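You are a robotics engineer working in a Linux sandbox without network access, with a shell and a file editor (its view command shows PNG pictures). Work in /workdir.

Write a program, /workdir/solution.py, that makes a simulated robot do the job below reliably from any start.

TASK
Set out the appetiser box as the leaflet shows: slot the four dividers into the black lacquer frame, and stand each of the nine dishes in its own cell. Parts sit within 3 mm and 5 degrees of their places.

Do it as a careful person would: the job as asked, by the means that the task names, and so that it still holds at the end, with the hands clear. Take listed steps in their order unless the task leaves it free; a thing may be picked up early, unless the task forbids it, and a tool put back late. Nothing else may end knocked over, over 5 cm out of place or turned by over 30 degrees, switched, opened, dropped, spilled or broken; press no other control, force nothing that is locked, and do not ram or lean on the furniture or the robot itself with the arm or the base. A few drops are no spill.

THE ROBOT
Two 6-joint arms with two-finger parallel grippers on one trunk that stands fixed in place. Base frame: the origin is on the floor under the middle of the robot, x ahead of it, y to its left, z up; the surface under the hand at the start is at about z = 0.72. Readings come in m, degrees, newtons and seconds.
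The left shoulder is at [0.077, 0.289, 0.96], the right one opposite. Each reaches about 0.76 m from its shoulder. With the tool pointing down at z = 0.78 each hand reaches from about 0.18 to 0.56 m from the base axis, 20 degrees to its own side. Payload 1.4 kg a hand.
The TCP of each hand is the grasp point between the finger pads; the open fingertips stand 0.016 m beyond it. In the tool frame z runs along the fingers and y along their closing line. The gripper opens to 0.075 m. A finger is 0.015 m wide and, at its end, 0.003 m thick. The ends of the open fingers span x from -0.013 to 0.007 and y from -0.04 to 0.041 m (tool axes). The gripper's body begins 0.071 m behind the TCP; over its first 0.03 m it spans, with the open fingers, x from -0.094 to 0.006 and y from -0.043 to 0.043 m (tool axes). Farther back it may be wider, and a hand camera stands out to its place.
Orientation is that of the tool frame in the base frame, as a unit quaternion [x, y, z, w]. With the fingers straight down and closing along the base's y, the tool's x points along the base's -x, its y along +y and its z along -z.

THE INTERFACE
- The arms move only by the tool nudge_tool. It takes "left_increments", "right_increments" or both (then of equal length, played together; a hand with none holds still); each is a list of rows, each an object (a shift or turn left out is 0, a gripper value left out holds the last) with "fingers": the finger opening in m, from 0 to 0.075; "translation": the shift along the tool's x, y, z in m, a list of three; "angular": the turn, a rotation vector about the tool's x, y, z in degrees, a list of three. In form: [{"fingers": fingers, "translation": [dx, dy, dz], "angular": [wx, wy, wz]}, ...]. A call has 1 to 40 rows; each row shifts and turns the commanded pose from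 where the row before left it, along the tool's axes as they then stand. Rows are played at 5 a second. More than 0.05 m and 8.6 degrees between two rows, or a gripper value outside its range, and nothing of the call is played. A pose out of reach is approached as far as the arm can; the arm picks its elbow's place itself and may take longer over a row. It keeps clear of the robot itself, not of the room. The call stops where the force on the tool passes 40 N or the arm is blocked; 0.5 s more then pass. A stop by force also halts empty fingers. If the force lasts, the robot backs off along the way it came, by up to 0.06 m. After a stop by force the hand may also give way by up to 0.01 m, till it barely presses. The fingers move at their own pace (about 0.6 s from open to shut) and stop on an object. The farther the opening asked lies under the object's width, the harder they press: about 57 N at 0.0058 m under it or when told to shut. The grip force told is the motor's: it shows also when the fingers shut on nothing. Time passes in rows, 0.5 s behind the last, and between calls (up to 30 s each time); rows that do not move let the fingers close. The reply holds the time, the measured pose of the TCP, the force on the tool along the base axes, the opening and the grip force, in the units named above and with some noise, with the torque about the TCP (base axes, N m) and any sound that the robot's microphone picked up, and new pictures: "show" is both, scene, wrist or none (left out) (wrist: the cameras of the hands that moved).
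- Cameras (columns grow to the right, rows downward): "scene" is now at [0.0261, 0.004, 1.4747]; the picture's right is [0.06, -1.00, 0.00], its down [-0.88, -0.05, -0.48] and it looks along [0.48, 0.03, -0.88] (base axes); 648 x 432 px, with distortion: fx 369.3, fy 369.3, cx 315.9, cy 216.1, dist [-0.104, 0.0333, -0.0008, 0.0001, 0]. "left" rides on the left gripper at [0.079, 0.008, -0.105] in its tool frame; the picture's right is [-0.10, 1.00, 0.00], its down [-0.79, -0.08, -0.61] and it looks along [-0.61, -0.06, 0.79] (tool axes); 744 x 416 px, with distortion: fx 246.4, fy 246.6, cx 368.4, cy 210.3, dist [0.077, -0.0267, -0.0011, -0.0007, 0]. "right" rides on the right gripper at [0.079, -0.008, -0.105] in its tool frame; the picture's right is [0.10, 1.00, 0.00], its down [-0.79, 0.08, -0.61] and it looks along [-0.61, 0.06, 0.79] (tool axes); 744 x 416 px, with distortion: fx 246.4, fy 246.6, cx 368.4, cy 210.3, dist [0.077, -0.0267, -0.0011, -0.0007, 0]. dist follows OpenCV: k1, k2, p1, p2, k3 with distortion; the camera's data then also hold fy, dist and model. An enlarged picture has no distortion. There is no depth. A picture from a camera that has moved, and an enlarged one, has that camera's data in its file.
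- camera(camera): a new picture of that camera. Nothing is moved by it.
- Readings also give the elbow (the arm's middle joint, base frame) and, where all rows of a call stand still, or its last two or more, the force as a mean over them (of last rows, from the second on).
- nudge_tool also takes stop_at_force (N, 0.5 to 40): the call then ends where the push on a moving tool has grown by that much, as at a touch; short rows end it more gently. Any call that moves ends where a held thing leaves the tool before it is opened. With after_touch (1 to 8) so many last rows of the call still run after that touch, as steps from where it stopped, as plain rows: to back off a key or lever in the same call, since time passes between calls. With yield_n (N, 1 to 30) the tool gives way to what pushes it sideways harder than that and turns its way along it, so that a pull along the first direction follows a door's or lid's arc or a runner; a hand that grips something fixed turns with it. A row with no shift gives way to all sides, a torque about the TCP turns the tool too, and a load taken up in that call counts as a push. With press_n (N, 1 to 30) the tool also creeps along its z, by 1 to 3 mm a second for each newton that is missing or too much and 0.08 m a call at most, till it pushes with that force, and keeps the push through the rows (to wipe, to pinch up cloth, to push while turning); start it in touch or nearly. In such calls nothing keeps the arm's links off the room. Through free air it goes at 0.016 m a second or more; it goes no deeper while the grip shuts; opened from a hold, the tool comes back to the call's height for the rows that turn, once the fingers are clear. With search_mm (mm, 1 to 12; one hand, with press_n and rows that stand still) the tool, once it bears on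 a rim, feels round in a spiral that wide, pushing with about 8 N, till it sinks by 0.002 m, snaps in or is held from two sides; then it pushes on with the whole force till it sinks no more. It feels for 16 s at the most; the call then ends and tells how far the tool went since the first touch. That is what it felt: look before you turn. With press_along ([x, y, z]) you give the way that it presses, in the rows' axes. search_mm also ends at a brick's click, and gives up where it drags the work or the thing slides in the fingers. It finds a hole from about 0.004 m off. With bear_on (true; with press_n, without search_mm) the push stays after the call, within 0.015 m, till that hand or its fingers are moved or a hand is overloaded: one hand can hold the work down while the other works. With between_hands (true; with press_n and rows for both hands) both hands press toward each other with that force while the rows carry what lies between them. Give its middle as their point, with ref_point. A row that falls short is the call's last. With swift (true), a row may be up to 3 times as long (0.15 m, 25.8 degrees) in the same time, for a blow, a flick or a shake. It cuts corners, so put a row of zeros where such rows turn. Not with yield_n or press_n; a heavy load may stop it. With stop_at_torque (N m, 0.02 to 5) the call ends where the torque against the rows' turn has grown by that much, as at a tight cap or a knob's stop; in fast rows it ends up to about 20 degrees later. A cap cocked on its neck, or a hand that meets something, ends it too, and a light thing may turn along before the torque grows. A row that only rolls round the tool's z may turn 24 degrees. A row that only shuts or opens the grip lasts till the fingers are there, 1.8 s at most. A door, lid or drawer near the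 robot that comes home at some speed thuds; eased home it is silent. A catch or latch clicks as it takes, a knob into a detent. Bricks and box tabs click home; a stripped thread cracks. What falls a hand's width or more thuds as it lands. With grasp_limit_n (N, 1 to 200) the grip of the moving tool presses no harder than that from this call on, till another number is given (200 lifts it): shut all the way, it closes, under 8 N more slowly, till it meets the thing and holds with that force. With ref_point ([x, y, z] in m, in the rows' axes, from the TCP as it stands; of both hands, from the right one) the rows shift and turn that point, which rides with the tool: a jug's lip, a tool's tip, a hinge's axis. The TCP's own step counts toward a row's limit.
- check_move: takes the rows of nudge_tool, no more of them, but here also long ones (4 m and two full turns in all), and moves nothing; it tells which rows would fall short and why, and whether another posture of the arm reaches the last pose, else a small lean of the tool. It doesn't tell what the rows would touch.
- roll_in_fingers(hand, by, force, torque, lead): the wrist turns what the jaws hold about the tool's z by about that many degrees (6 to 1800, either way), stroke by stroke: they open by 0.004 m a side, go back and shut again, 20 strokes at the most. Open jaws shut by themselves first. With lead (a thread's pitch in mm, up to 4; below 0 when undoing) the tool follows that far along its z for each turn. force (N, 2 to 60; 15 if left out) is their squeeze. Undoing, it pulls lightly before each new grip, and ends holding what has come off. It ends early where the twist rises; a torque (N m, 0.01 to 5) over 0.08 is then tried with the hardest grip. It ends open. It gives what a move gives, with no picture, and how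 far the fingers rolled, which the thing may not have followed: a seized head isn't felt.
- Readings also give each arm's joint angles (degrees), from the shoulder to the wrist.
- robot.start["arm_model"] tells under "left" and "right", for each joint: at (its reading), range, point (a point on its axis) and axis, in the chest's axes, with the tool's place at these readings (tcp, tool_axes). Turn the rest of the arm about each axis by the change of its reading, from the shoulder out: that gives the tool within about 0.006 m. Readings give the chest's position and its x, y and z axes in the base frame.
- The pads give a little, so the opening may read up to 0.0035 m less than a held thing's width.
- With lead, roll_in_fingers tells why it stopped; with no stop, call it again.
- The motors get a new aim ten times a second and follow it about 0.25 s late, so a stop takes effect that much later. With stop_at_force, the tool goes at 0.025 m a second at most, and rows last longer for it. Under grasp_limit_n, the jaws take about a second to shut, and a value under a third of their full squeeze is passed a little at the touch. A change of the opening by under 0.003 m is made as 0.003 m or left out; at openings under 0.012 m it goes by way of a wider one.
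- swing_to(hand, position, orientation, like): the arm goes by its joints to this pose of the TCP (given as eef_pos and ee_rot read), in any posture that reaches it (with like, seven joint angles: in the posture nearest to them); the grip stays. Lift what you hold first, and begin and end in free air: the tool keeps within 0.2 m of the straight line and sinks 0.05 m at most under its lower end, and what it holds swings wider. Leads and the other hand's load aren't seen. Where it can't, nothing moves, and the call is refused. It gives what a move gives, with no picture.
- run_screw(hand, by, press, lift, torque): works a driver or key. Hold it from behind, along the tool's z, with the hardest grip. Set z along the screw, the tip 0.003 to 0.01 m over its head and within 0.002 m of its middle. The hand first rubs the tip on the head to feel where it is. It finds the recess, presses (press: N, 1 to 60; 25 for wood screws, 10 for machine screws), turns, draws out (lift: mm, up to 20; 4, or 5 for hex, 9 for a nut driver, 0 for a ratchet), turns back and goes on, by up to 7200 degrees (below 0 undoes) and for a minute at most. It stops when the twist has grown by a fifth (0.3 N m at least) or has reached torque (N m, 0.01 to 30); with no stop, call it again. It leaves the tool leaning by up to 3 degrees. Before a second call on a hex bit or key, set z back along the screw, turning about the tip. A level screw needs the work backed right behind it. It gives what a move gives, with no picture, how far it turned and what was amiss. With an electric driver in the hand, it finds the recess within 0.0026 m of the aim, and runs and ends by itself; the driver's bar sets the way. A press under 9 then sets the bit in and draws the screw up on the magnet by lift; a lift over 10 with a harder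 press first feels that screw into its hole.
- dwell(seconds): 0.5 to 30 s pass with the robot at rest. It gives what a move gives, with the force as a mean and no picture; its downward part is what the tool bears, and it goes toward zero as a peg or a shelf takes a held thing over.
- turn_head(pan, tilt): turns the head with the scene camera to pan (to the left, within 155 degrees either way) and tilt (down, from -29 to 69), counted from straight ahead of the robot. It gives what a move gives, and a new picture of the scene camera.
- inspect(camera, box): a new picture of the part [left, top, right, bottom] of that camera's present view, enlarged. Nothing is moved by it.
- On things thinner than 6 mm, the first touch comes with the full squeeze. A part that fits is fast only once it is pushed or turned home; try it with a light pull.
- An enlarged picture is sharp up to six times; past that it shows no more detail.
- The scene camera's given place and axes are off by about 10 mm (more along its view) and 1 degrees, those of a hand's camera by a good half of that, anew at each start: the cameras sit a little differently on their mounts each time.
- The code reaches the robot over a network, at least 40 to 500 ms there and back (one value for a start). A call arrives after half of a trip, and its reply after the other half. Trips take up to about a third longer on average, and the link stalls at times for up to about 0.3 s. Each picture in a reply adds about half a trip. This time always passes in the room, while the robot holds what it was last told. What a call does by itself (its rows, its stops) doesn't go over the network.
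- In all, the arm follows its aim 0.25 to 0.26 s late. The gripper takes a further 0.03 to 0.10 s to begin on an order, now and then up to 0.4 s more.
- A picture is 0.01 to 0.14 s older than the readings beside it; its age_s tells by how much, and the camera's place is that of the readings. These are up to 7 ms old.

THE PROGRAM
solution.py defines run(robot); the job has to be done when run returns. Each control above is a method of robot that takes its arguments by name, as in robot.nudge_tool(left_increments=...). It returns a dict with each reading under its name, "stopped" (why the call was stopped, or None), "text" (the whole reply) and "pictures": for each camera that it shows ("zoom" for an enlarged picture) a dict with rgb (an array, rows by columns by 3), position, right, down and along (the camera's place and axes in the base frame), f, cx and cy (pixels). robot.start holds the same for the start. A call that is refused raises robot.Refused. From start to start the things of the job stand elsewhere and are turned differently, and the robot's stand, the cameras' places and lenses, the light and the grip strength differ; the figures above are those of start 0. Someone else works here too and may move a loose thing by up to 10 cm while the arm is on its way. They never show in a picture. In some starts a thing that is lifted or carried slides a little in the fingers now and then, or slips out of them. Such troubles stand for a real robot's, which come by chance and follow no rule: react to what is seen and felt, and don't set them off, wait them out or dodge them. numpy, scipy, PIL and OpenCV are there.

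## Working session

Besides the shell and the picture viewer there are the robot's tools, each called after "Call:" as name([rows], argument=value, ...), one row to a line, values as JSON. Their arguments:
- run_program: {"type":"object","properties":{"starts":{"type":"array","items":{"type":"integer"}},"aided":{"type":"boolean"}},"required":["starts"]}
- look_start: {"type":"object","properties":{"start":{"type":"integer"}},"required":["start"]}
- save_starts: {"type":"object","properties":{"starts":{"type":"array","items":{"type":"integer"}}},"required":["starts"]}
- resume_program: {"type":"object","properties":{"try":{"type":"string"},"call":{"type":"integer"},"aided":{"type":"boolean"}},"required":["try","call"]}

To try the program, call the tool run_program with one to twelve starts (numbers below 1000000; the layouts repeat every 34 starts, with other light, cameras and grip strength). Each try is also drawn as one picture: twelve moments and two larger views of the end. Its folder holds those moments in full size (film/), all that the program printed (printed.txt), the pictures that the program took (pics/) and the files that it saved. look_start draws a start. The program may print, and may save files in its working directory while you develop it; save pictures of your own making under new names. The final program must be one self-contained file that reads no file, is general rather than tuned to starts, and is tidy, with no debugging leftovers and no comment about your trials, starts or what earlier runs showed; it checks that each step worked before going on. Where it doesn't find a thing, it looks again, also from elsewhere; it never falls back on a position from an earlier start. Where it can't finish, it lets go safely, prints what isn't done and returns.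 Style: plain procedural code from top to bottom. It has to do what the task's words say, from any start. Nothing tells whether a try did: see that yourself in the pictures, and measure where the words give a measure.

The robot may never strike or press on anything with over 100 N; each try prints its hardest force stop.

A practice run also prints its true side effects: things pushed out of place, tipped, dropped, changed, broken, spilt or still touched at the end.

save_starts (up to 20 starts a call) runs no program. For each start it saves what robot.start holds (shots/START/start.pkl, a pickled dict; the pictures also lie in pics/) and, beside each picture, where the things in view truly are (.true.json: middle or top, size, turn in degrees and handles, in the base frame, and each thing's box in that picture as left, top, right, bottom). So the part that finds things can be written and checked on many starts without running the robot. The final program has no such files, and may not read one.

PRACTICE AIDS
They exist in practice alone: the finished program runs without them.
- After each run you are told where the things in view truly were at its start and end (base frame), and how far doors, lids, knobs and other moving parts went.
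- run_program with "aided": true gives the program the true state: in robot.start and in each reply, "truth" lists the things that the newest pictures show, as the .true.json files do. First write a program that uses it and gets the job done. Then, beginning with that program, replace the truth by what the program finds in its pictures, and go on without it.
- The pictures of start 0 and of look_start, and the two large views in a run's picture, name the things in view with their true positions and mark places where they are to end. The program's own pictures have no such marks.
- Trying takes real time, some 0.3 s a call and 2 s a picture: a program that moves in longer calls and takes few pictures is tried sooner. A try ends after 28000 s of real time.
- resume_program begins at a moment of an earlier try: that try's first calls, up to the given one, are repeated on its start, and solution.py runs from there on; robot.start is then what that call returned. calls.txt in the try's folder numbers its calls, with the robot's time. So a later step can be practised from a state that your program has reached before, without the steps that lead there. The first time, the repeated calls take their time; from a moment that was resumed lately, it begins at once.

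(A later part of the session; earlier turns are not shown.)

View /workdir/tmp/a.png

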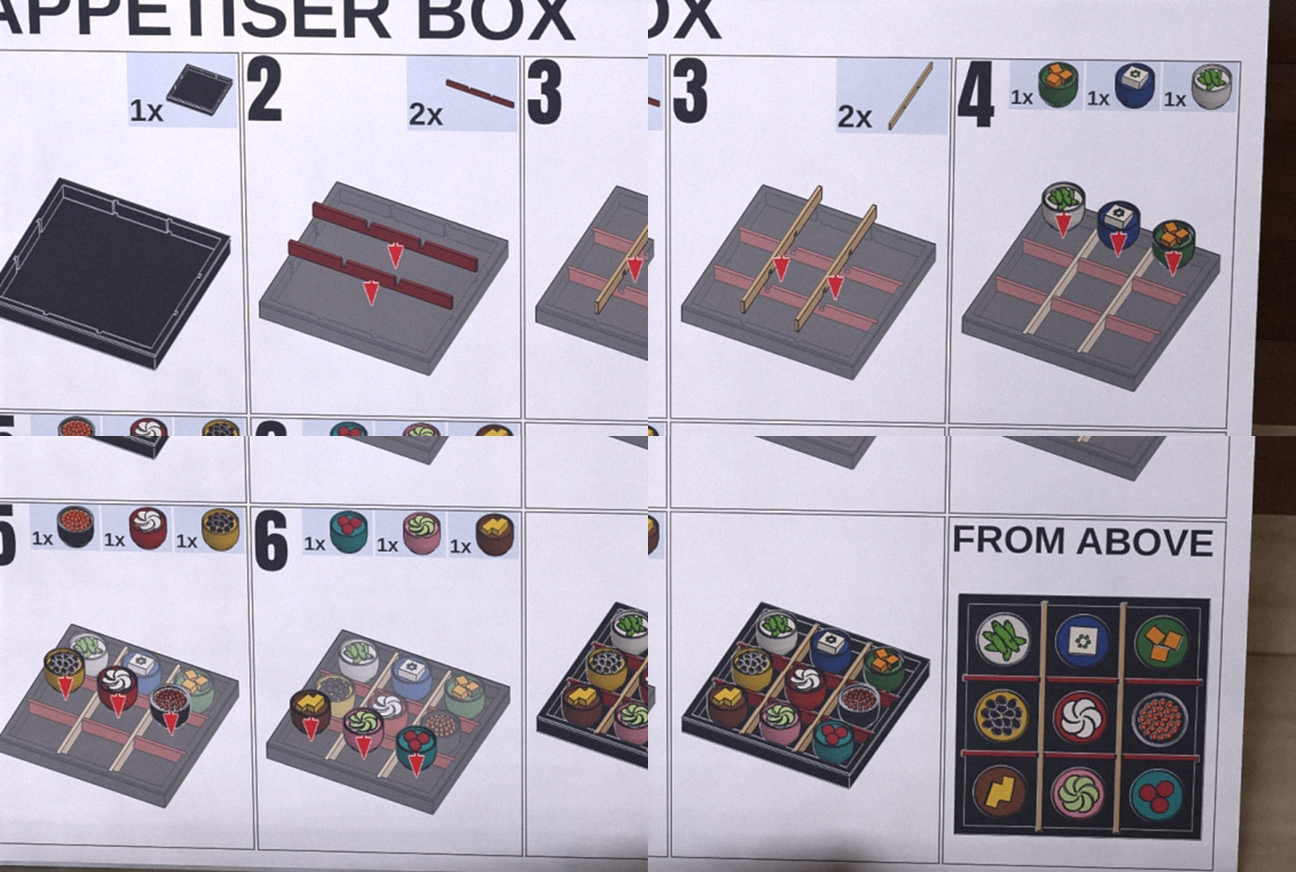

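```bash
cd /workdir; python3 -c "
import cv2,numpy as np
ims=[cv2.resize(cv2.imread(f'shots/{s}/pics/000_scene.png'),(324,216),interpolation=cv2.INTER_AREA) for s in range(2,26)]
cv2.imwrite('tmp/a.png',np.vstack([np.hstack(ims[i*4:i*4+4]) for i in range(6)]))
import pickle
for s in range(0,38,5):
    d=pickle.load(open(f'shots/{s}/start.pkl','rb'))
    print(s,[(c,p['f'],p['fy'],p['cx'],p['cy'],p['rgb'].shape[:2],list(p['dist'][:2].round(3).tolist())) for c,p in d['pictures'].items() if c!='right'],d['pictures']['scene']['position'])
"
```

```text
0 [('scene', 369.3, 369.3, 315.9, 216.1, (432, 648), [-0.104, 0.033]), ('left', 246.4, 246.6, 368.4, 210.3, (416, 744), [0.077, -0.027])] [0.0261 0.004  1.4747]
5 [('scene', 297.3, 297.3, 315.9, 216.1, (432, 648), [-0.104, 0.033]), ('left', 246.4, 246.6, 368.4, 210.3, (416, 744), [0.077, -0.027])] [0.0307 0.0041 1.479 ]
10 [('scene', 309.5, 309.5, 315.9, 216.1, (432, 648), [-0.104, 0.033]), ('left', 246.4, 246.6, 368.4, 210.3, (416, 744), [0.077, -0.027])] [ 0.0232 -0.0103  1.4727]
15 [('scene', 333.3, 333.3, 315.9, 216.1, (432, 648), [-0.104, 0.033]), ('left', 246.4, 246.6, 368.4, 210.3, (416, 744), [0.077, -0.027])] [0.0273 0.0024 1.4757]
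20 [('scene', 356.0, 356.0, 315.9, 216.1, (432, 648), [-0.104, 0.033]), ('left', 246.4, 246.6, 368.4, 210.3, (416, 744), [0.077, -0.027])] [ 0.0255 -0.0015  1.474 ]
25 [('scene', 312.1, 312.1, 315.9, 216.1, (432, 648), [-0.104, 0.033]), ('left', 246.4, 246.6, 368.4, 210.3, (416, 744), [0.077, -0.027])] [0.0233 0.0162 1.4737]
30 [('scene', 358.9, 358.9, 315.9, 216.1, (432, 648), [-0.104, 0.033]), ('left', 246.4, 246.6, 368.4, 210.3, (416, 744), [0.077, -0.027])] [ 0.0269 -0.0141  1.4766]
35 [('scene', 318.4, 318.4, 315.9, 216.1, (432, 648), [-0.104, 0.033]), ('left', 246.4, 246.6, 368.4, 210.3, (416, 744), [0.077, -0.027])] [2.5100e-02 1.1000e-03 1.4736e+00]
```

View /workdir/tmp/a.png

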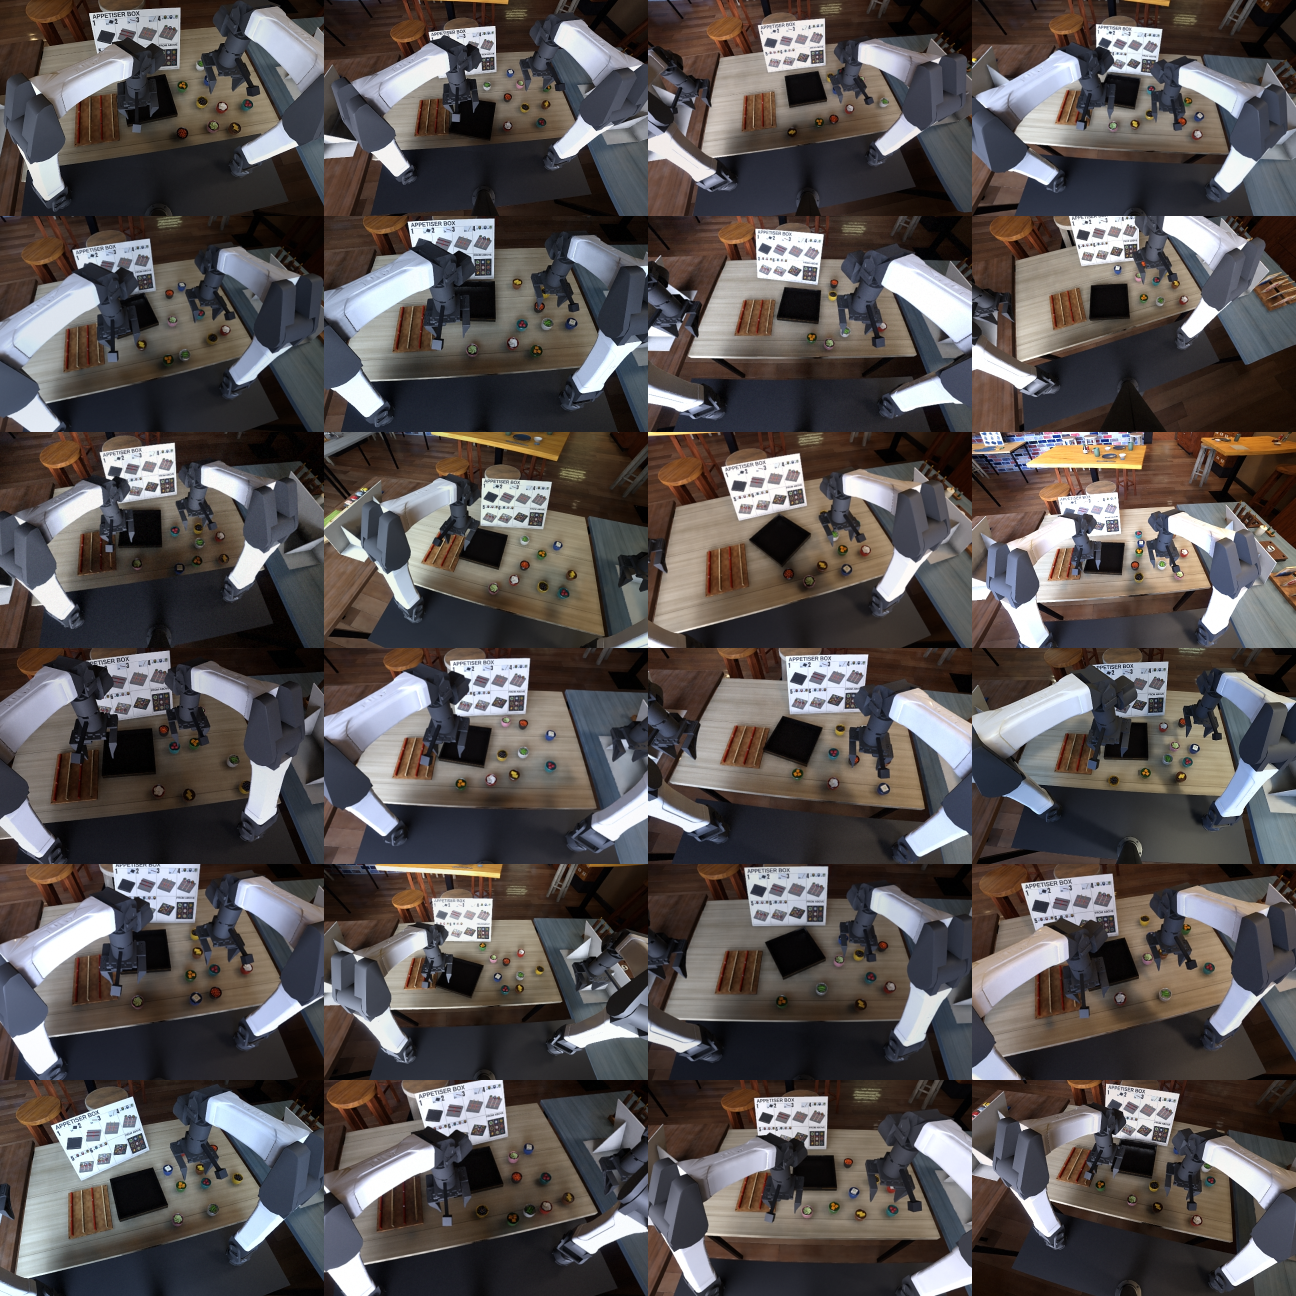

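```bash
cd /workdir; mkdir -p dev; cat > dev/kin.py <<'E'
import numpy as np, cv2, pickle
from scipy.spatial.transform import Rotation as Rot
SIDE={'left':1,'right':-1}
UP=np.array([0,0,1.])
def joints_for(hand,p,R):
    s=SIDE[hand]
    w=p-0.043*R[:,0]-0.167*R[:,2]-np.array([0.06,0.3*s,0.96])
    az=np.arctan2(w[1],w[0])
    u=np.array([np.cos(az),np.sin(az),0]); n=np.cross(UP,u)
    z=R[:,2]
    pitch=np.arctan2(z@u,z[2])%(2*np.pi)
    lean=np.arcsin(np.clip(z@n,-1,1))
    r=w@u-0.02-0.0737*np.sin(pitch); h=w[2]-0.0737*np.cos(pitch)
    d=np.hypot(r,h)
    L1,L2=0.264,0.2523
    c=(d*d-L1*L1-L2*L2)/(2*L1*L2)
    bend=np.arccos(np.clip(c,-1,1))
    j2=np.arctan2(r,h)-np.arctan2(L2*np.sin(bend),L1+L2*np.cos(bend))
    j4=bend+np.radians(13.75)
    j5=pitch-j2-j4
    a6=np.cos(pitch)*u-np.sin(pitch)*UP
    j7=np.arctan2(a6@R[:,1],a6@R[:,0])
    return np.degrees([-s*az,j2,0,j4,j5,np.pi/2+s*lean,s*j7]),d
E
cat > tmp/t.py <<'E'
import sys; sys.path.insert(0,'dev')
from kin import *
np.set_printoptions(precision=1,suppress=True,linewidth=150)
for s in [0,1,4,8,9,11,13,16]:
    d=pickle.load(open(f'shots/{s}/start.pkl','rb'))
    for h in SIDE:
        j,dd=joints_for(h,np.array(d[h+'_eef_pos']),Rot.from_quat(d[h+'_ee_rot']).as_matrix())
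        print(s,h,d[h+'_eef_pos'],d[h+'_ee_rot'],np.array(d[h+'_joint angles']),j-d[h+'_joint angles'])
E
python3 tmp/t.py
```

```text
0 left [0.3171, 0.1091, 0.9872] [0.002, 1.0, 0.0, 0.003] [32.5 18.4  0.  81.5 79.8 90.2 32.3] [ 0.1 -0.1  0.  -0.   0.1 -0.   0. ]
0 right [0.356, -0.1715, 0.9412] [-0.002, 1.0, 0.003, 0.002] [20.6 20.3  0.  89.4 70.  89.7 20.4] [ 0.1 -0.3  0.   0.3 -0.   0.1  0. ]
1 left [0.2963, 0.1524, 1.0048] [0.003, 1.0, 0.001, -0.003] [27.7 10.3  0.  87.8 82.3 89.9 27.5] [ 0.2 -0.2  0.   0.   0.1  0.   0. ]
1 right [0.3266, -0.0745, 0.9405] [-0.003, 1.0, 0.0, 0.003] [36.1 24.9  0.  83.1 71.7 90.2 35.8] [ 0.1 -0.2  0.   0.1  0.1  0.   0. ]
4 left [0.3862, 0.4273, 0.9382] [-0.003, 1.0, 0.006, 0.001] [-18.7  26.7   0.   81.   72.   90.6 -18.5] [-0.1 -0.3  0.   0.3 -0.   0.   0. ]
4 right [0.3146, -0.2406, 0.9409] [-0.002, 1.0, -0.002, 0.003] [ 11.4   7.5   0.  105.4  66.8  90.2  11.2] [ 0.1 -0.3  0.   0.3  0.   0.1  0.1]
8 left [0.2882, 0.4188, 0.9885] [-0.002, 1.0, 0.004, -0.002] [-23.3   5.4   0.   97.1  77.6  90.5 -23.2] [-0.1 -0.2  0.   0.   0.1  0.   0. ]
8 right [0.2827, -0.1772, 1.0159] [-0.002, 1.0, 0.002, -0.001] [24.6  5.1  0.  91.  83.8 89.8 24.4] [ 0.1 -0.2  0.   0.2  0.1 -0.1  0.1]
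9 left [0.3778, 0.4439, 0.9376] [-0.002, 1.0, 0.004, -0.002] [-21.6  26.5   0.   81.5  72.   90.5 -21.3] [ 0.1 -0.2  0.   0.1  0.1  0.  -0. ]
9 right [0.321, -0.2277, 1.0216] [-0.002, 1.0, 0.003, -0.002] [13.2 10.   0.  84.3 86.  89.6 13. ] [ 0.  -0.3  0.   0.2 -0.1  0.  -0. ]
11 left [0.3327, 0.2147, 0.9895] [0.002, 1.0, 0.003, 0.003] [15.3 12.1  0.  88.9 78.8 90.4 15.1] [ 0.1 -0.3  0.   0.3 -0.1  0.   0. ]
11 right [0.3551, -0.4897, 0.9384] [0.002, 1.0, -0.004, 0.0] [-29.1  26.1   0.   81.9  71.8  90.4 -28.8] [-0.  -0.2  0.   0.2  0.   0.  -0.1]
13 left [0.366, 0.1511, 0.941] [0.003, 1.0, 0.001, 0.003] [23.2 24.1  0.  84.1 71.6 90.3 22.9] [ 0.  -0.2  0.   0.2 -0.  -0.1  0. ]
13 right [0.3499, -0.1822, 0.9413] [-0.003, 1.0, 0.004, 0.001] [19.3 18.3  0.  92.2 69.4 89.7 19. ] [ 0.  -0.3  0.   0.2 -0.  -0.1 -0. ]
16 left [0.2664, 0.4514, 0.9945] [-0.002, 1.0, 0.004, 0.0] [-30.9   4.2   0.   96.9  78.6  90.4 -30.7] [-0.2 -0.1  0.   0.1  0.1 -0.  -0.1]
16 right [0.2986, -0.149, 0.984] [-0.003, 1.0, 0.004, 0.001] [28.  10.3  0.  92.4 77.  89.7 27.7] [ 0.1 -0.3  0.   0.2  0.  -0.1  0. ]
```

```bash
cd /workdir; cat > dev/exp_common.py <<'E'
np.set_printoptions(precision=4,suppress=True,linewidth=170)
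DOWN=np.diag([-1.,1,-1])
def tool(yaw,tilt=0,roll=0):
    return Rot.from_euler('ZYX',[yaw,-tilt,roll],degrees=True).as_matrix()@DOWN
def pose(r,h): return np.array(r[h+'_eef_pos']),Rot.from_quat(r[h+'_ee_rot']).as_matrix()
def swing(robot,h,p,R): return robot.swing_to(hand=h,position=[float(x) for x in p],orientation=[float(x) for x in Rot.from_matrix(R).as_quat()])
def rows_between(p0,R0,p1,R1,step=0.03,turn=7,fingers=None):
    w=Rot.from_matrix(R0.T@R1).as_rotvec(degrees=True)
    n=int(max(1,np.ceil(np.linalg.norm(p1-p0)/step),np.ceil(np.linalg.norm(w)/turn)))
    out=[]
    for i in range(n):
        Ri=R0@Rot.from_rotvec(w*i/n,degrees=True).as_matrix()
        d={'translation':(Ri.T@(p1-p0)/n).tolist(),'angular':(w/n).tolist()}
        if fingers is not None: d['fingers']=fingers
        out.append(d)
    return out
def nudge(robot,h,rows,**k): return robot.nudge_tool(**{h+'_increments':rows},**k)
def show(tag,r,h,p=None,R=None):
    pp,RR=pose(r,h)
    s=f"{tag} t={r['time_s']} p={pp} F={r[h+'_ft_force']} w={r[h+'_width']} g={r[h+'_finger_force']} stop={r['stopped']}"
    if p is not None: s+=f" err={(pp-p)*1000} rot={Rot.from_matrix(RR@R.T).as_rotvec(degrees=True).round(2)}"
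    print(s)
def truth(r,name): return [t for t in r['truth'] if name in t['name']]
E
cat > dev/e1.py <<'E'
def run(robot):
    for h,s in SIDE.items(): r=swing(robot,h,[0.25,s*0.45,1.0],DOWN)
    r=robot.turn_head(pan=0,tilt=58)
    h='left'
    c=np.array(truth(r,'frame')[0]['centre'])
    p=c+[0,0,0.10]; R=tool(4,15)
    r=swing(robot,h,p,R); show('swing',r,h,p,R)
    r=robot.dwell(seconds=1); show('dwell',r,h,p,R)
    robot.camera(camera=h)
    robot.inspect(camera=h,box=[186,0,558,208])
    for i in range(3):
        r=nudge(robot,h,[{}]); show('zero',r,h,p,R)
    for d in ([0.001,0,0],[0.001,0,0],[0.001,0,0],[-0.001,0,0],[-0.001,0,0],[-0.001,0,0],[0,0.001,0],[0,0.001,0],[0,0.001,0],[0,-0.001,0],[0,-0.001,0],[0,-0.001,0],[0,0,-0.05],[0,0,0.001],[0,0,0.001],[0,0,-0.001]):
        r=nudge(robot,h,rows_between(p,R,p+d,R)); p=p+d; show(str(d),r,h,p,R)
    robot.camera(camera=h)
    robot.inspect(camera=h,box=[186,0,558,208])
    robot.camera(camera='scene')
    R2=tool(-86,0,0); p2=c+[-0.03,0.04,0.05]
    r=nudge(robot,h,rows_between(p,R,p2,R2)); p,R=p2,R2; show('turn',r,h,p,R)
    robot.camera(camera=h)
    robot.inspect(camera=h,box=[186,0,558,208])
    robot.inspect(camera=h,box=[310,100,434,170])
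    robot.camera(camera='scene')
    d=np.array(truth(r,'red')[0]['centre']) if truth(r,'red') else np.array([0.39,0.298,0.735])
    R2=tool(0,0,0); p2=np.array([0.39,0.194,0.79])
    r=nudge(robot,h,rows_between(p,R,p2,R2)); p,R=p2,R2; show('div',r,h,p,R)
    robot.camera(camera=h)
    robot.inspect(camera=h,box=[186,0,558,208])
E
cat dev/kin.py dev/exp_common.py dev/e1.py > solution.py
```

```text
(no output)
```

Call:
run_program(starts=[2], aided=true)

```text
start 2: the program ran to its end; ended at 31 s after 37 calls; force stops 0; side effects: none; picture: runs/006_start2/film.png
truly, at the start (base frame, m): lacquer frame middle [0.45, -0.031, 0.735], turned -86.0 degrees; red divider middle [0.39, 0.298, 0.735], turned 0.0 degrees; pale divider middle [0.39, 0.246, 0.735], turned 0.0 degrees; red divider middle [0.39, 0.194, 0.735], turned 0.0 degrees; pale divider middle [0.39, 0.142, 0.735], turned 0.0 degrees; edamame dish middle [0.608, -0.342, 0.742], turned 167.0 degrees; tofu dish middle [0.505, -0.355, 0.742], turned 154.0 degrees; pumpkin dish middle [0.486, -0.21, 0.742], turned 71.0 degrees; black bean dish middle [0.386, -0.283, 0.742], turned 103.0 degrees; radish dish middle [0.342, -0.37, 0.742], turned 106.0 degrees; roe dish middle [0.247, -0.154, 0.742], turned 110.0 degrees; omelette dish middle [0.231, -0.393, 0.742], turned 145.0 degrees; cucumber dish middle [0.257, -0.299, 0.742], turned -105.0 degrees; plum dish middle [0.336, -0.498, 0.742], turned -51.0 degrees
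truly, at the end (base frame, m): lacquer frame middle [0.45, -0.031, 0.735], turned -86.0 degrees; red divider middle [0.39, 0.298, 0.735], turned 0.0 degrees; pale divider middle [0.39, 0.246, 0.735], turned 0.0 degrees; red divider middle [0.39, 0.194, 0.735], turned 0.0 degrees; pale divider middle [0.39, 0.142, 0.735], turned 0.0 degrees; edamame dish middle [0.608, -0.342, 0.742], turned 167.0 degrees; tofu dish middle [0.505, -0.355, 0.742], turned 154.0 degrees; pumpkin dish middle [0.486, -0.21, 0.742], turned 71.0 degrees; black bean dish middle [0.386, -0.283, 0.742], turned 103.0 degrees; radish dish middle [0.342, -0.37, 0.742], turned 106.0 degrees; roe dish middle [0.247, -0.154, 0.742], turned 110.0 degrees; omelette dish middle [0.231, -0.393, 0.742], turned 145.0 degrees; cucumber dish middle [0.257, -0.299, 0.742], turned -105.0 degrees; plum dish middle [0.336, -0.498, 0.742], turned -51.0 degrees; appetiser leaflet middle [0.727, -0.024, 0.853], turned -94.0 degrees
[ 0.  -1.3  1.3] rot=[-0.35  0.04 -0.46]
[0.001, 0, 0] t=11.0 p=[ 0.4515 -0.0329  0.8361] F=[-3.9, 3.3, -1.3] w=0.075 g=0.1 stop=None err=[ 0.5 -1.9  1.1] rot=[-0.35  0.04 -0.46]
[0.001, 0, 0] t=11.8 p=[ 0.4526 -0.0321  0.8366] F=[-3.2, 3.7, -0.6] w=0.075 g=0.0 stop=None err=[ 0.6 -1.1  1.6] rot=[-0.25 -0.07 -0.33]
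[0.001, 0, 0] t=12.6 p=[ 0.4533 -0.0327  0.8369] F=[-3.6, 3.1, -0.9] w=0.075 g=0.0 stop=None err=[ 0.3 -1.7  1.9] rot=[-0.25 -0.07 -0.33]
[-0.001, 0, 0] t=13.4 p=[ 0.4518 -0.0317  0.835 ] F=[2.7, -2.2, -0.1] w=0.075 g=0.0 stop=None err=[-0.2 -0.7  0. ] rot=[-0.03  0.28 -0.3 ]
[-0.001, 0, 0] t=14.2 p=[ 0.449  -0.0308  0.8335] F=[-1.7, 0.7, -0.3] w=0.075 g=0.1 stop=None err=[-2.   0.2 -1.5] rot=[ 0.21  0.64 -0.5 ]
[-0.001, 0, 0] t=15.1 p=[ 0.4484 -0.0311  0.8342] F=[3.8, -4.0, 0.0] w=0.075 g=0.0 stop=None err=[-1.6 -0.1 -0.8] rot=[ 0.21  0.64 -0.5 ]
[0, 0.001, 0] t=15.9 p=[ 0.4475 -0.0304  0.8336] F=[4.0, -4.4, 0.4] w=0.075 g=0.1 stop=None err=[-2.5 -0.4 -1.4] rot=[ 0.21  0.64 -0.5 ]
[0, 0.001, 0] t=16.7 p=[ 0.4483 -0.0298  0.8335] F=[3.0, -4.3, 0.4] w=0.075 g=0.1 stop=None err=[-1.7 -0.8 -1.5] rot=[ 0.2   0.64 -0.39]
[0, 0.001, 0] t=17.5 p=[ 0.448  -0.0281  0.8339] F=[3.2, -3.8, -0.6] w=0.075 g=0.0 stop=None err=[-2.  -0.1 -1.1] rot=[ 0.18  0.53 -0.28]
[0, -0.001, 0] t=18.3 p=[ 0.4479 -0.0286  0.8338] F=[-1.5, 0.5, -0.6] w=0.075 g=0.0 stop=None err=[-2.1  0.4 -1.2] rot=[ 0.18  0.64 -0.28]
[0, -0.001, 0] t=19.1 p=[ 0.4471 -0.0294  0.8337] F=[4.0, -2.2, 0.2] w=0.075 g=0.0 stop=None err=[-2.9  0.6 -1.3] rot=[ 0.19  0.51 -0.27]
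[0, -0.001, 0] t=20.1 p=[ 0.4491 -0.0312  0.8359] F=[-4.0, 4.6, -0.8] w=0.075 g=0.0 stop=None err=[-0.9 -0.2  0.9] rot=[-0.24  0.16 -0.45]
[0, 0, -0.05] t=21.1 p=[ 0.4484 -0.0307  0.7865] F=[-0.1, -0.2, -0.1] w=0.075 g=0.0 stop=None err=[-1.6  0.3  1.5] rot=[-0.26  0.16 -0.33]
[0, 0, 0.001] t=21.9 p=[ 0.4486 -0.0321  0.787 ] F=[-1.9, 2.4, 0.3] w=0.075 g=0.1 stop=None err=[-1.4 -1.1  1. ] rot=[-0.24  0.04 -0.45]
[0, 0, 0.001] t=22.7 p=[ 0.4498 -0.0321  0.7869] F=[-2.6, 1.9, -0.1] w=0.075 g=0.0 stop=None err=[-0.2 -1.1 -0.1] rot=[-0.25  0.04 -0.33]
[0, 0, -0.001] t=23.5 p=[ 0.4499 -0.0321  0.7869] F=[-3.2, 3.4, -0.3] w=0.075 g=0.1 stop=None err=[-0.1 -1.1  0.9] rot=[-0.25  0.04 -0.33]
turn t=27.2 p=[0.4194 0.0093 0.7838] F=[3.4, -3.7, -0.6] w=0.075 g=0.0 stop=None err=[-0.6  0.3 -1.2] rot=[0.16 0.01 0.46]
div t=31.0 p=[0.3894 0.1952 0.792 ] F=[1.9, -1.1, -0.9] w=0.075 g=0.0 stop=None err=[-0.6  1.2  2. ] rot=[ 0.23  0.11 -0.46]
```

```bash
cd /workdir; head -6 runs/006_start2/printed.txt; ls runs/006_start2/pics | grep png | tr '\n' ' '; cat > tools/mont.py <<'E'
import sys,cv2,numpy as np
# usage: mont.py cols scale gamma files...
cols=int(sys.argv[1]); sc=float(sys.argv[2]); g=float(sys.argv[3])
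ims=[cv2.imread(f) for f in sys.argv[4:]]
ims=[cv2.resize(i,None,fx=sc,fy=sc,interpolation=cv2.INTER_AREA if sc<1 else cv2.INTER_CUBIC) for i in ims]
H=max(i.shape[0] for i in ims); W=max(i.shape[1] for i in ims)
rows=(len(ims)+cols-1)//cols
out=np.zeros((rows*H,cols*W,3),np.uint8)
for k,i in enumerate(ims):
    out[k//cols*H:k//cols*H+i.shape[0],k%cols*W:k%cols*W+i.shape[1]]=(255*(i/255.)**g).astype(np.uint8)
cv2.imwrite('/workdir/tmp/a.png',out)
E
cd runs/006_start2/pics; python3 /workdir/tools/mont.py 2 1 0.7 $(ls *left.png *zoom.png | sort | tail -n +2 | grep -v 033)
```

```text
swing t=5.8 p=[ 0.4505 -0.0318  0.8364] F=[-4.5, 4.0, 0.0] w=0.075 g=0.0 stop=None err=[ 0.5 -0.8  1.4] rot=[-0.25 -0.07 -0.33]
dwell t=7.5 p=[ 0.45   -0.0323  0.8363] F=[-2.3, 0.9, 0.6] w=0.075 g=0.1 stop=None err=[ 0.  -1.3  1.3] rot=[-0.35  0.04 -0.46]
zero t=8.6 p=[ 0.45   -0.0323  0.8363] F=[-1.4, 1.4, 0.6] w=0.075 g=0.1 stop=None err=[ 0.  -1.3  1.3] rot=[-0.35  0.04 -0.46]
zero t=9.4 p=[ 0.45   -0.0323  0.8363] F=[-3.4, 0.5, 1.1] w=0.075 g=0.0 stop=None err=[ 0.  -1.3  1.3] rot=[-0.35  0.04 -0.46]
zero t=10.2 p=[ 0.45   -0.0323  0.8363] F=[-1.6, 1.7, 0.8] w=0.075 g=0.0 stop=None err=[ 0.  -1.3  1.3] rot=[-0.35  0.04 -0.46]
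[0.001, 0, 0] t=11.0 p=[ 0.4515 -0.0329  0.8361] F=[-3.9, 3.3, -1.3] w=0.075 g=0.1 stop=None err=[ 0.5 -1.9  1.1] rot=[-0.35  0.04 -0.46]
000_left.png 000_right.png 000_scene.png 003_scene.png 006_left.png 007_zoom.png 030_left.png 031_zoom.png 032_scene.png 034_left.png 035_zoom.png 036_zoom.png 037_scene.png 039_left.png 040_zoom.png 
```

View /workdir/tmp/a.png

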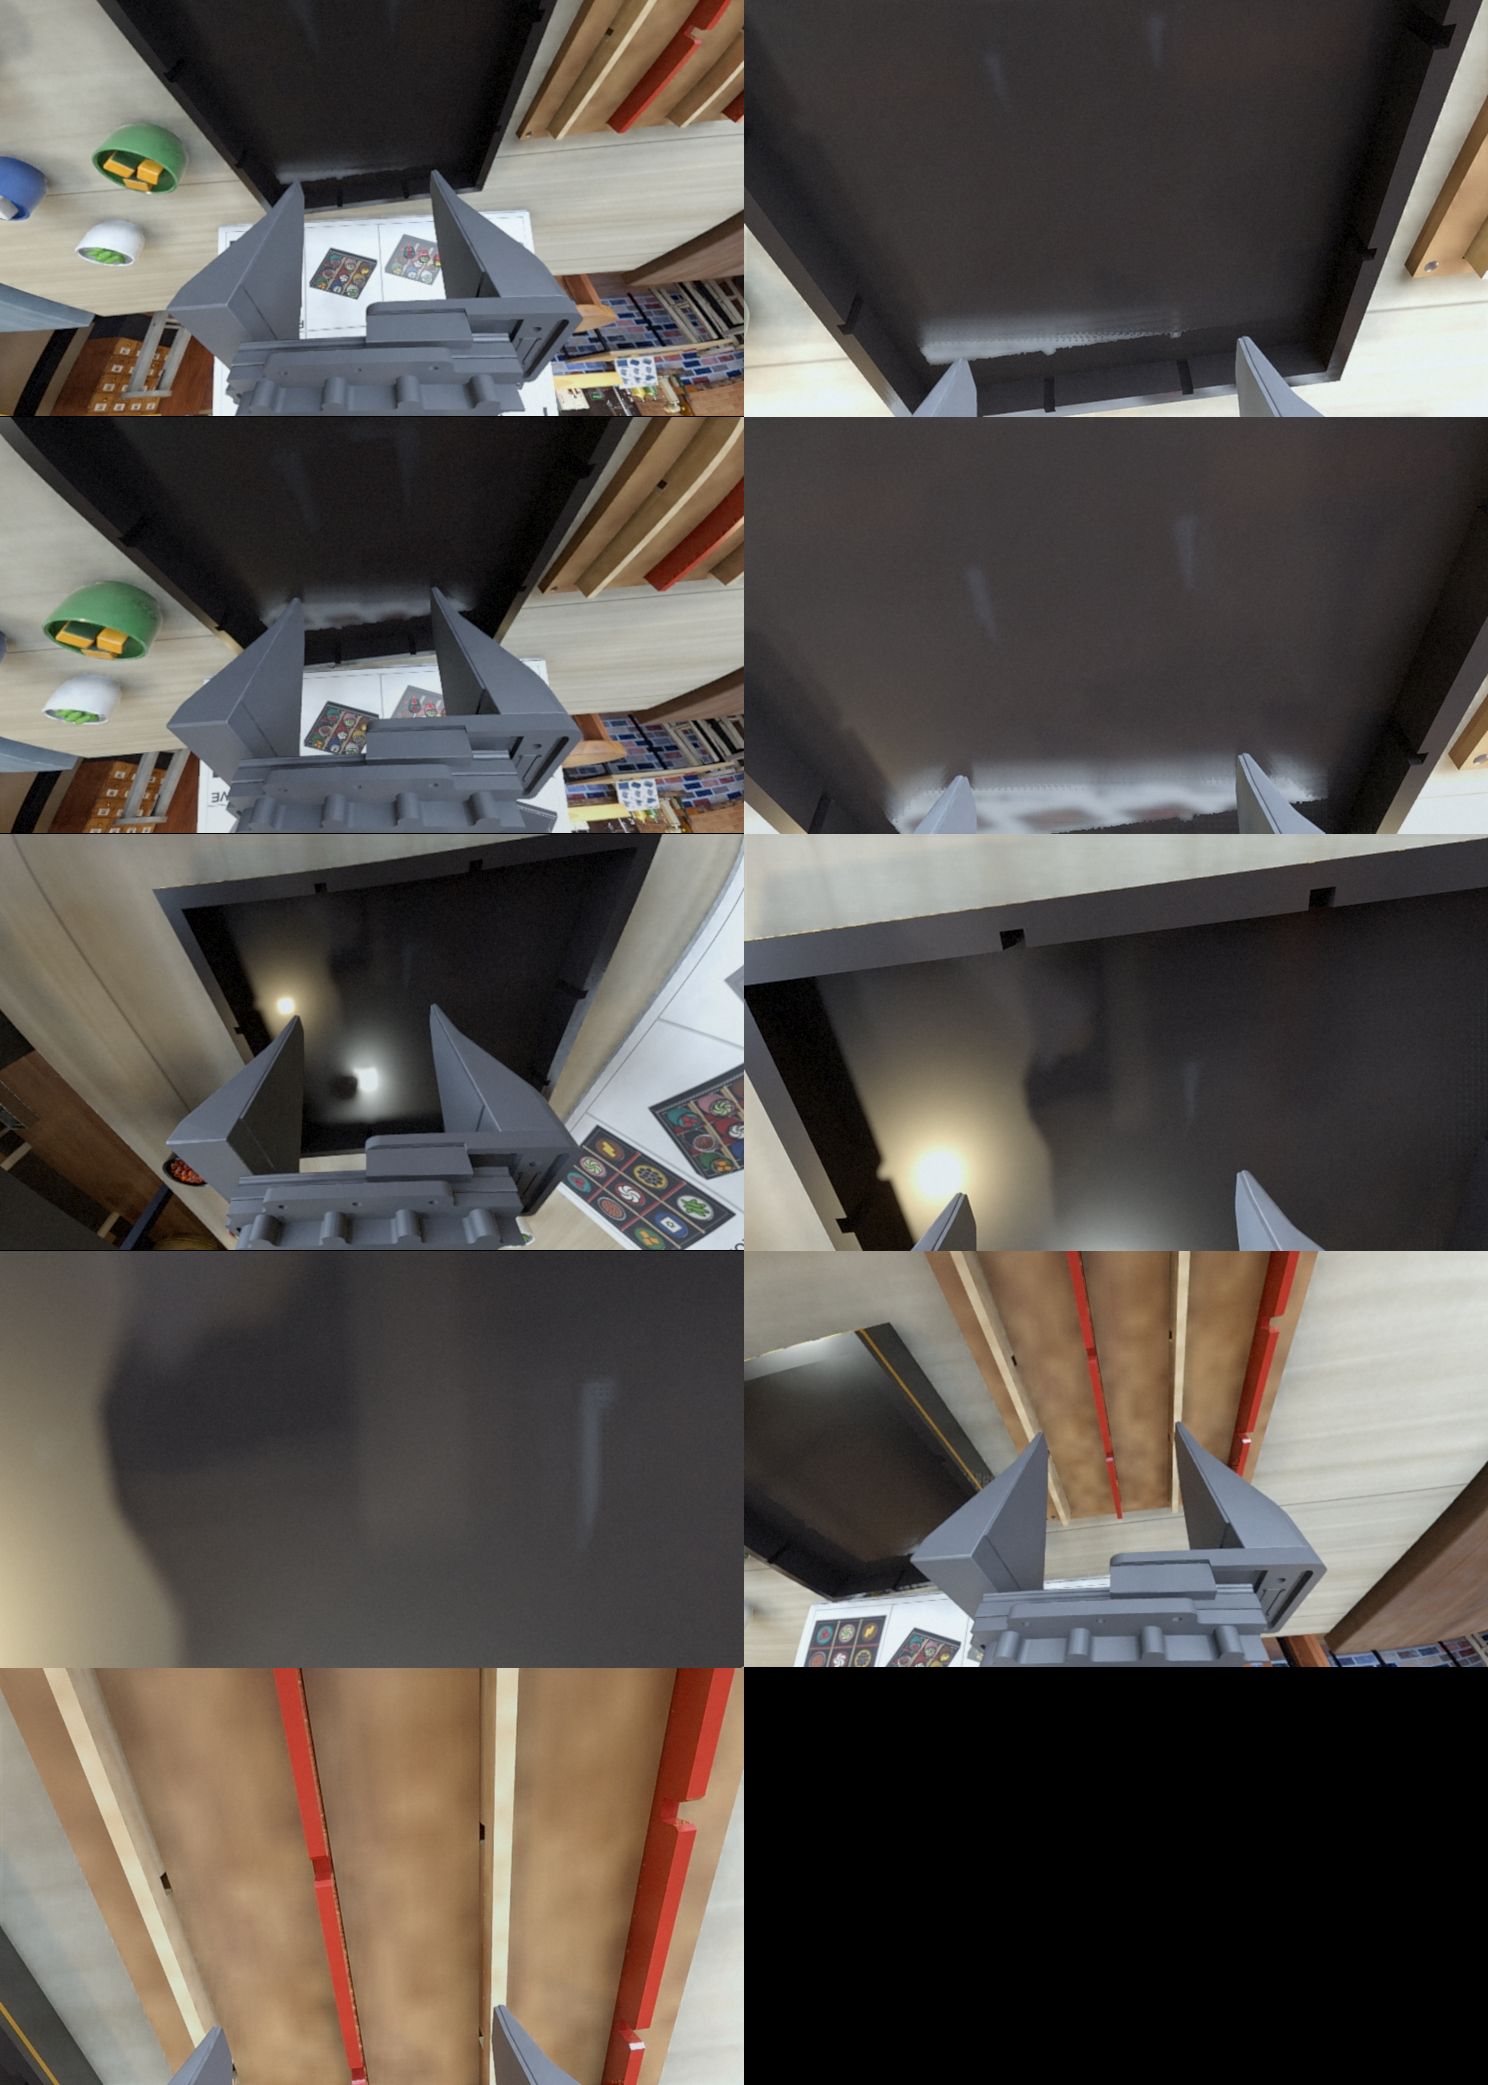

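```bash
cd /workdir; cat > tools/off.py <<'E'
import json,cv2,numpy as np
from scipy.spatial.transform import Rotation as Rot
from scipy import ndimage as ndi
np.set_printoptions(precision=4,suppress=True,linewidth=170)
def load(path):
    j=json.load(open(path+'.json'))
    for k in ('position','right','down','along','dist'):
        if k in j: j[k]=np.array(j[k],float)
    j['rgb']=cv2.imread(path+'.png')[...,::-1].copy()
    return j
def camT(p):
    T=np.eye(4); T[:3,:3]=Rot.from_matrix(np.array([p['right'],p['down'],p['along']]).T).as_matrix(); T[:3,3]=p['position']; return T
def proj(p,Xc):
    x=Xc[...,0]/Xc[...,2]; y=Xc[...,1]/Xc[...,2]
    if p.get('dist') is not None:
        k1,k2,p1,p2,k3=p['dist']; r2=x*x+y*y; s=1+k1*r2+k2*r2*r2+k3*r2**3
        x,y=x*s+2*p1*x*y+p2*(r2+2*x*x),y*s+p1*(r2+2*y*y)+2*p2*x*y
    return np.stack([p['f']*x+p['cx'],p.get('fy',p['f'])*y+p['cy']],-1)
def tf(T,X): return np.asarray(X)@T[:3,:3].T+T[:3,3]
def mk(p,yaw=0):
    T=np.eye(4); T[:3,:3]=Rot.from_euler('z',yaw,degrees=True).as_matrix(); T[:3,3]=p; return T
def pert(v):
    T=np.eye(4); T[:3,:3]=Rot.from_rotvec(v[3:]).as_matrix(); T[:3,3]=v[:3]; return T
def samp(img,uv): return cv2.remap(img,uv[...,0].astype(np.float32),uv[...,1].astype(np.float32),cv2.INTER_LINEAR)
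def fit_outline(pics,T,radii=(30,15,6,3,2),mask=None):
    # T: frame -> camera
    from scipy.optimize import least_squares
    s=np.linspace(-0.112,0.112,80); P=[];N=[]
    for k in range(4):
        Rk=Rot.from_euler('z',90*k,degrees=True).as_matrix()
        P.append(np.c_[np.full_like(s,0.117),s,np.full_like(s,0.03)]@Rk.T); N.append(np.tile(Rk[:,1],(len(s),1)))
    P=np.vstack(P);N=np.vstack(N)
    for rad in radii:
        obs=[]
        for p in pics:
            g=cv2.GaussianBlur(p['rgb'].astype(np.float32).mean(2),(0,0),0.8)
            Xc=tf(T,P); uv=proj(p,Xc); t=proj(p,tf(T,P+N*1e-4))-uv; t/=np.linalg.norm(t,axis=1)[:,None]; n=np.c_[t[:,1],-t[:,0]]
            c=proj(p,tf(T,P*[0.99,0.99,1]))-uv; n*=-np.sign((n*c).sum(1))[:,None]
            ok=(Xc[:,2]>0.02)&(np.hypot(Xc[:,0],Xc[:,1])<1.7*Xc[:,2])&(uv[:,0]>4)&(uv[:,1]>4)&(uv[:,0]<g.shape[1]-5)&(uv[:,1]<g.shape[0]-5)
            if mask: ok&=mask(Xc)
            if not ok.any(): continue
            o=np.arange(-rad*p['f']/246,rad*p['f']/246+.01,0.25)
            pr=samp(g,uv[ok][:,None]+o[None,:,None]*n[ok][:,None]); d=pr[:,4:]-pr[:,:-4]; oo=(o[4:]+o[:-4])/2
            k=d.argmax(1); good=d.max(1)>8
            obs.append((p,P[ok][good],(uv[ok]+oo[k][:,None]*n[ok])[good],n[ok][good]))
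        def res(v): return np.concatenate([((proj(p,tf(T@pert(v),X))-u)*n).sum(1) for p,X,u,n in obs]+[v[:3]/0.02,v[3:]/0.1])
        r=least_squares(res,np.zeros(6),loss='cauchy',f_scale=max(0.4,rad/6),x_scale=[1e-3]*3+[1e-2]*3); T=T@pert(r.x)
    return T,np.median(np.abs(r.fun)),len(r.fun)
def rectify(p,T,x0,x1,y0,y1,z,res=1e-4):
    xs=np.arange(x0,x1,res); ys=np.arange(y0,y1,res); X,Y=np.meshgrid(xs,ys)
    return samp(p['rgb'],proj(p,tf(T,np.stack([X,Y,np.full_like(X,z)],-1))))
E
cat > tmp/t.py <<'E'
import sys; sys.path.insert(0,'tools')
from off import *
F=mk([0.45,-0.031,0.72],-86)
def m(Xc): return (Xc[:,1]/Xc[:,2]<-0.15)|(np.abs(Xc[:,0]/Xc[:,2])>0.3+1.1*(Xc[:,1]/Xc[:,2]+0.15))
for a,b in (('034_left','035_zoom'),('006_left','007_zoom'),('030_left','031_zoom')):
    p=load('runs/006_start2/pics/'+a); z=load('runs/006_start2/pics/'+b)
    T0=np.linalg.inv(camT(p))@F
    T,e,n=fit_outline([p,z],T0,mask=m)
    C=F@np.linalg.inv(T); D=C@np.linalg.inv(camT(p))
    print(e,n,(C[:3,3]-p['position'])*1000,Rot.from_matrix(D[:3,:3]).as_rotvec(degrees=True))
    if a=='034_left':
        im=rectify(z,T,-0.12,-0.10,-0.06,0.06,0.03)
        im=np.ascontiguousarray(im.transpose(1,0,2))
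        cv2.imwrite('tmp/a.png',np.clip(im[...,::-1]*4.,0,255))
        g=im.mean(2)
        print('across wall at y=0 (x from -120):',g[:,500:700].mean(1)[::5].round())
        print('along at x=-109.5',g[95:115].mean(0)[170:320:3].round(),g[95:115].mean(0)[900:1040:3].round())
E
python3 tmp/t.py
```

```text
0.29843384036274223 99 [ -98.7698  -10.7122 -120.7893] [  2.5316 -43.6865   0.7553]
across wall at y=0 (x from -120): [0. 0. 0. 0. 0. 0. 0. 0. 0. 0. 0. 0. 0. 0. 0. 0. 0. 0. 0. 0. 0. 0. 0. 0. 0. 0. 0. 0. 0. 0. 0. 0. 0. 0. 0. 0. 0. 0. 0. 0.]
along at x=-109.5 [0. 0. 0. 0. 0. 0. 0. 0. 0. 0. 0. 0. 0. 0. 0. 0. 0. 0. 0. 0. 0. 0. 0. 0. 0. 0. 0. 0. 0. 0. 0. 0. 0. 0. 0. 0. 0. 0. 0. 0. 0. 0. 0. 0. 0. 0. 0. 0. 0. 0.] [0. 0. 0. 0. 0. 0. 0. 0. 0. 0. 0. 0. 0. 0. 0. 0. 0. 0. 0. 0. 0. 0. 0. 0. 0. 0. 0. 0. 0. 0. 0. 0. 0. 0. 0. 0. 0. 0. 0. 0. 0. 0. 0. 0. 0. 0. 0.]
0.13819298964350435 217 [ 9.5807 14.5402 -2.2643] [-0.0553 -1.1736 -1.0918]
0.12063409505233168 125 [  2.7498  56.6411 -19.5244] [-11.3214  -1.9822  -0.9577][ WARN:0@0.455] global loadsave.cpp:1063 imwrite_ Unsupported depth image for selected encoder is fallbacked to CV_8U.
```

View /workdir/tmp/a.png

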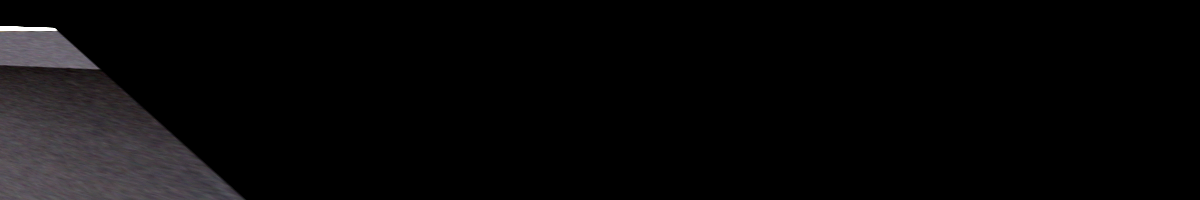

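```bash
cd /workdir; cat > tmp/t.py <<'E'
import sys; sys.path.insert(0,'tools')
from off import *
F=mk([0.45,-0.031,0.72],-86)
def draw(p,T,col):
    s=np.linspace(-0.117,0.117,100)
    for k in range(4):
        Rk=Rot.from_euler('z',90*k,degrees=True).as_matrix()
        Xc=tf(T,np.c_[np.full_like(s,0.117),s,np.full_like(s,0.03)]@Rk.T)
        for u in proj(p,Xc[(Xc[:,2]>0.02)&(np.hypot(Xc[:,0],Xc[:,1])<1.8*Xc[:,2])]): cv2.circle(p['vis'],tuple(np.round(u).astype(int).tolist()),1,col,-1)
out=[]
for a in ('034_left','006_left'):
    p=load('runs/006_start2/pics/'+a); p['vis']=p['rgb'].copy()
    T0=np.linalg.inv(camT(p))@F
    draw(p,T0,(255,0,0)); out.append(p['vis'][...,::-1])
cv2.imwrite('tmp/a.png',np.hstack(out))
E
python3 tmp/t.py
```

```text
(no output)
```

View /workdir/tmp/a.png

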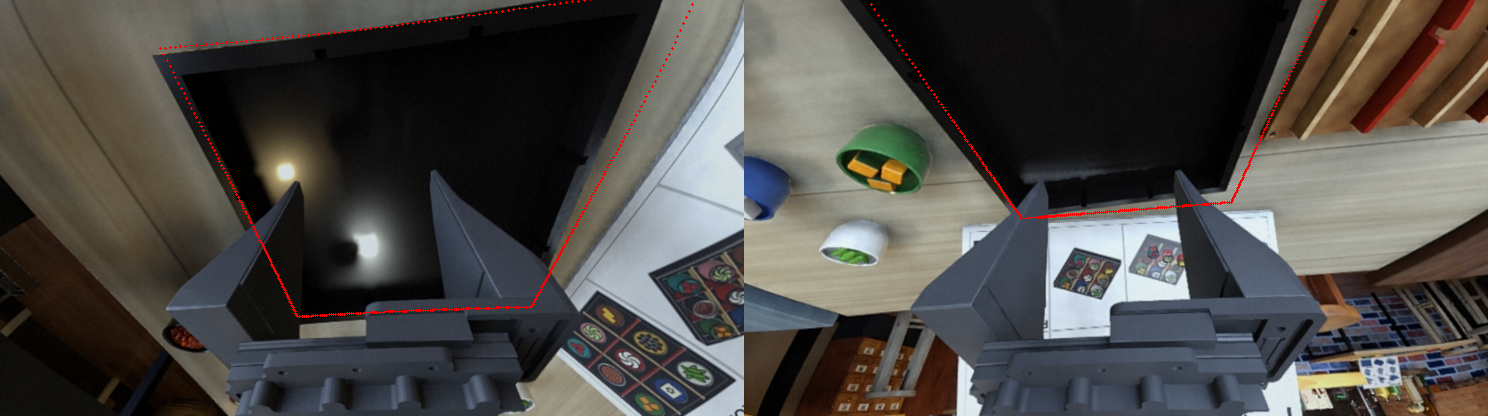

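```bash
cd /workdir; cat > tmp/t.py <<'E'
import sys; sys.path.insert(0,'tools')
from off import *
F=mk([0.45,-0.031,0.72],-86)
M=np.zeros((416,744),np.uint8)
cv2.fillPoly(M,[np.array(x) for x in ([(297,172),(312,190),(312,330),(160,330),(160,300)],[(430,162),(560,260),(595,320),(425,330)],[(160,295+25),(360,335),(360,292),(600,292),(600,416),(160,416)])],1)
for a,b in (('034_left','035_zoom'),('006_left','007_zoom'),('030_left','031_zoom')):
    p=load('runs/006_start2/pics/'+a); z=load('runs/006_start2/pics/'+b)
    def m(Xc):
        u=np.clip(np.nan_to_num(proj(p,Xc)),0,[743,415]).astype(int); return M[u[:,1],u[:,0]]==0
    T0=np.linalg.inv(camT(p))@F
    T,e,n=fit_outline([p,z],T0,radii=(30,20,12,6,3,2,2),mask=m)
    C=F@np.linalg.inv(T); D=C@np.linalg.inv(camT(p))
    print(e,n,(C[:3,3]-p['position'])*1000,Rot.from_matrix(D[:3,:3]).as_rotvec(degrees=True))
    if a=='034_left':
        im=rectify(z,T,-0.12,-0.10,-0.06,0.06,0.03)
        im=np.ascontiguousarray(im.transpose(1,0,2))
        cv2.imwrite('tmp/a.png',np.clip(im[...,::-1]*4.,0,255).astype(np.uint8))
        g=im.mean(2)
        print('across wall at y=0 (x from -120):',g[:,500:700].mean(1)[::5].round())
        print('across groove (x from -120):',g[:,950:980].mean(1)[::5].round())
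        print('along at x=-109.5',g[95:115].mean(0)[170:320:5].round(),g[95:115].mean(0)[900:1040:5].round())
E
python3 tmp/t.py
```

```text
0.40980807880534303 219 [-23.8916   2.4057  -5.3768] [-1.0987 -8.642  -0.8006]
across wall at y=0 (x from -120): [157. 155. 153. 152. 152. 151.  94.  30.  30.  30.  30.  30.  29.  30.  29.  30.  29.  30.  30.  29.  30.  30.  30.  30.  10.   6.   6.   7.   7.   7.   8.   9.   9.
  10.  10.  11.  11.  11.  12.  12.]
across groove (x from -120): [155. 161. 160. 157. 157. 154. 105.  28.  27.  27.  28.  27.  27.  27.  27.  26.  27.  27.  28.  27.  27.  27.  26.  27.  28.   4.   4.   5.   6.   6.   7.   8.   8.
   8.   9.   9.   9.  10.  11.  11.]
along at x=-109.5 [34. 34. 34. 34. 33. 33. 33. 33. 33. 33. 32. 33. 33. 33. 32. 32. 33. 32. 32. 32. 31. 32. 32. 32. 31. 31. 30. 31. 31. 32.] [29. 29. 28. 28. 27. 27. 28. 27. 27. 27. 27. 27. 27. 27. 27. 27. 27. 27. 26. 26. 26. 26. 26. 25. 25. 25. 25. 25.]
0.20571822154857716 290 [ 2.5299  2.6099 -0.8199] [ 2.5758 -0.9741 -1.1207]
0.2108543439590158 175 [-9.5204 18.5732 -3.5189] [-1.4029 -1.2287 -1.0487]
```

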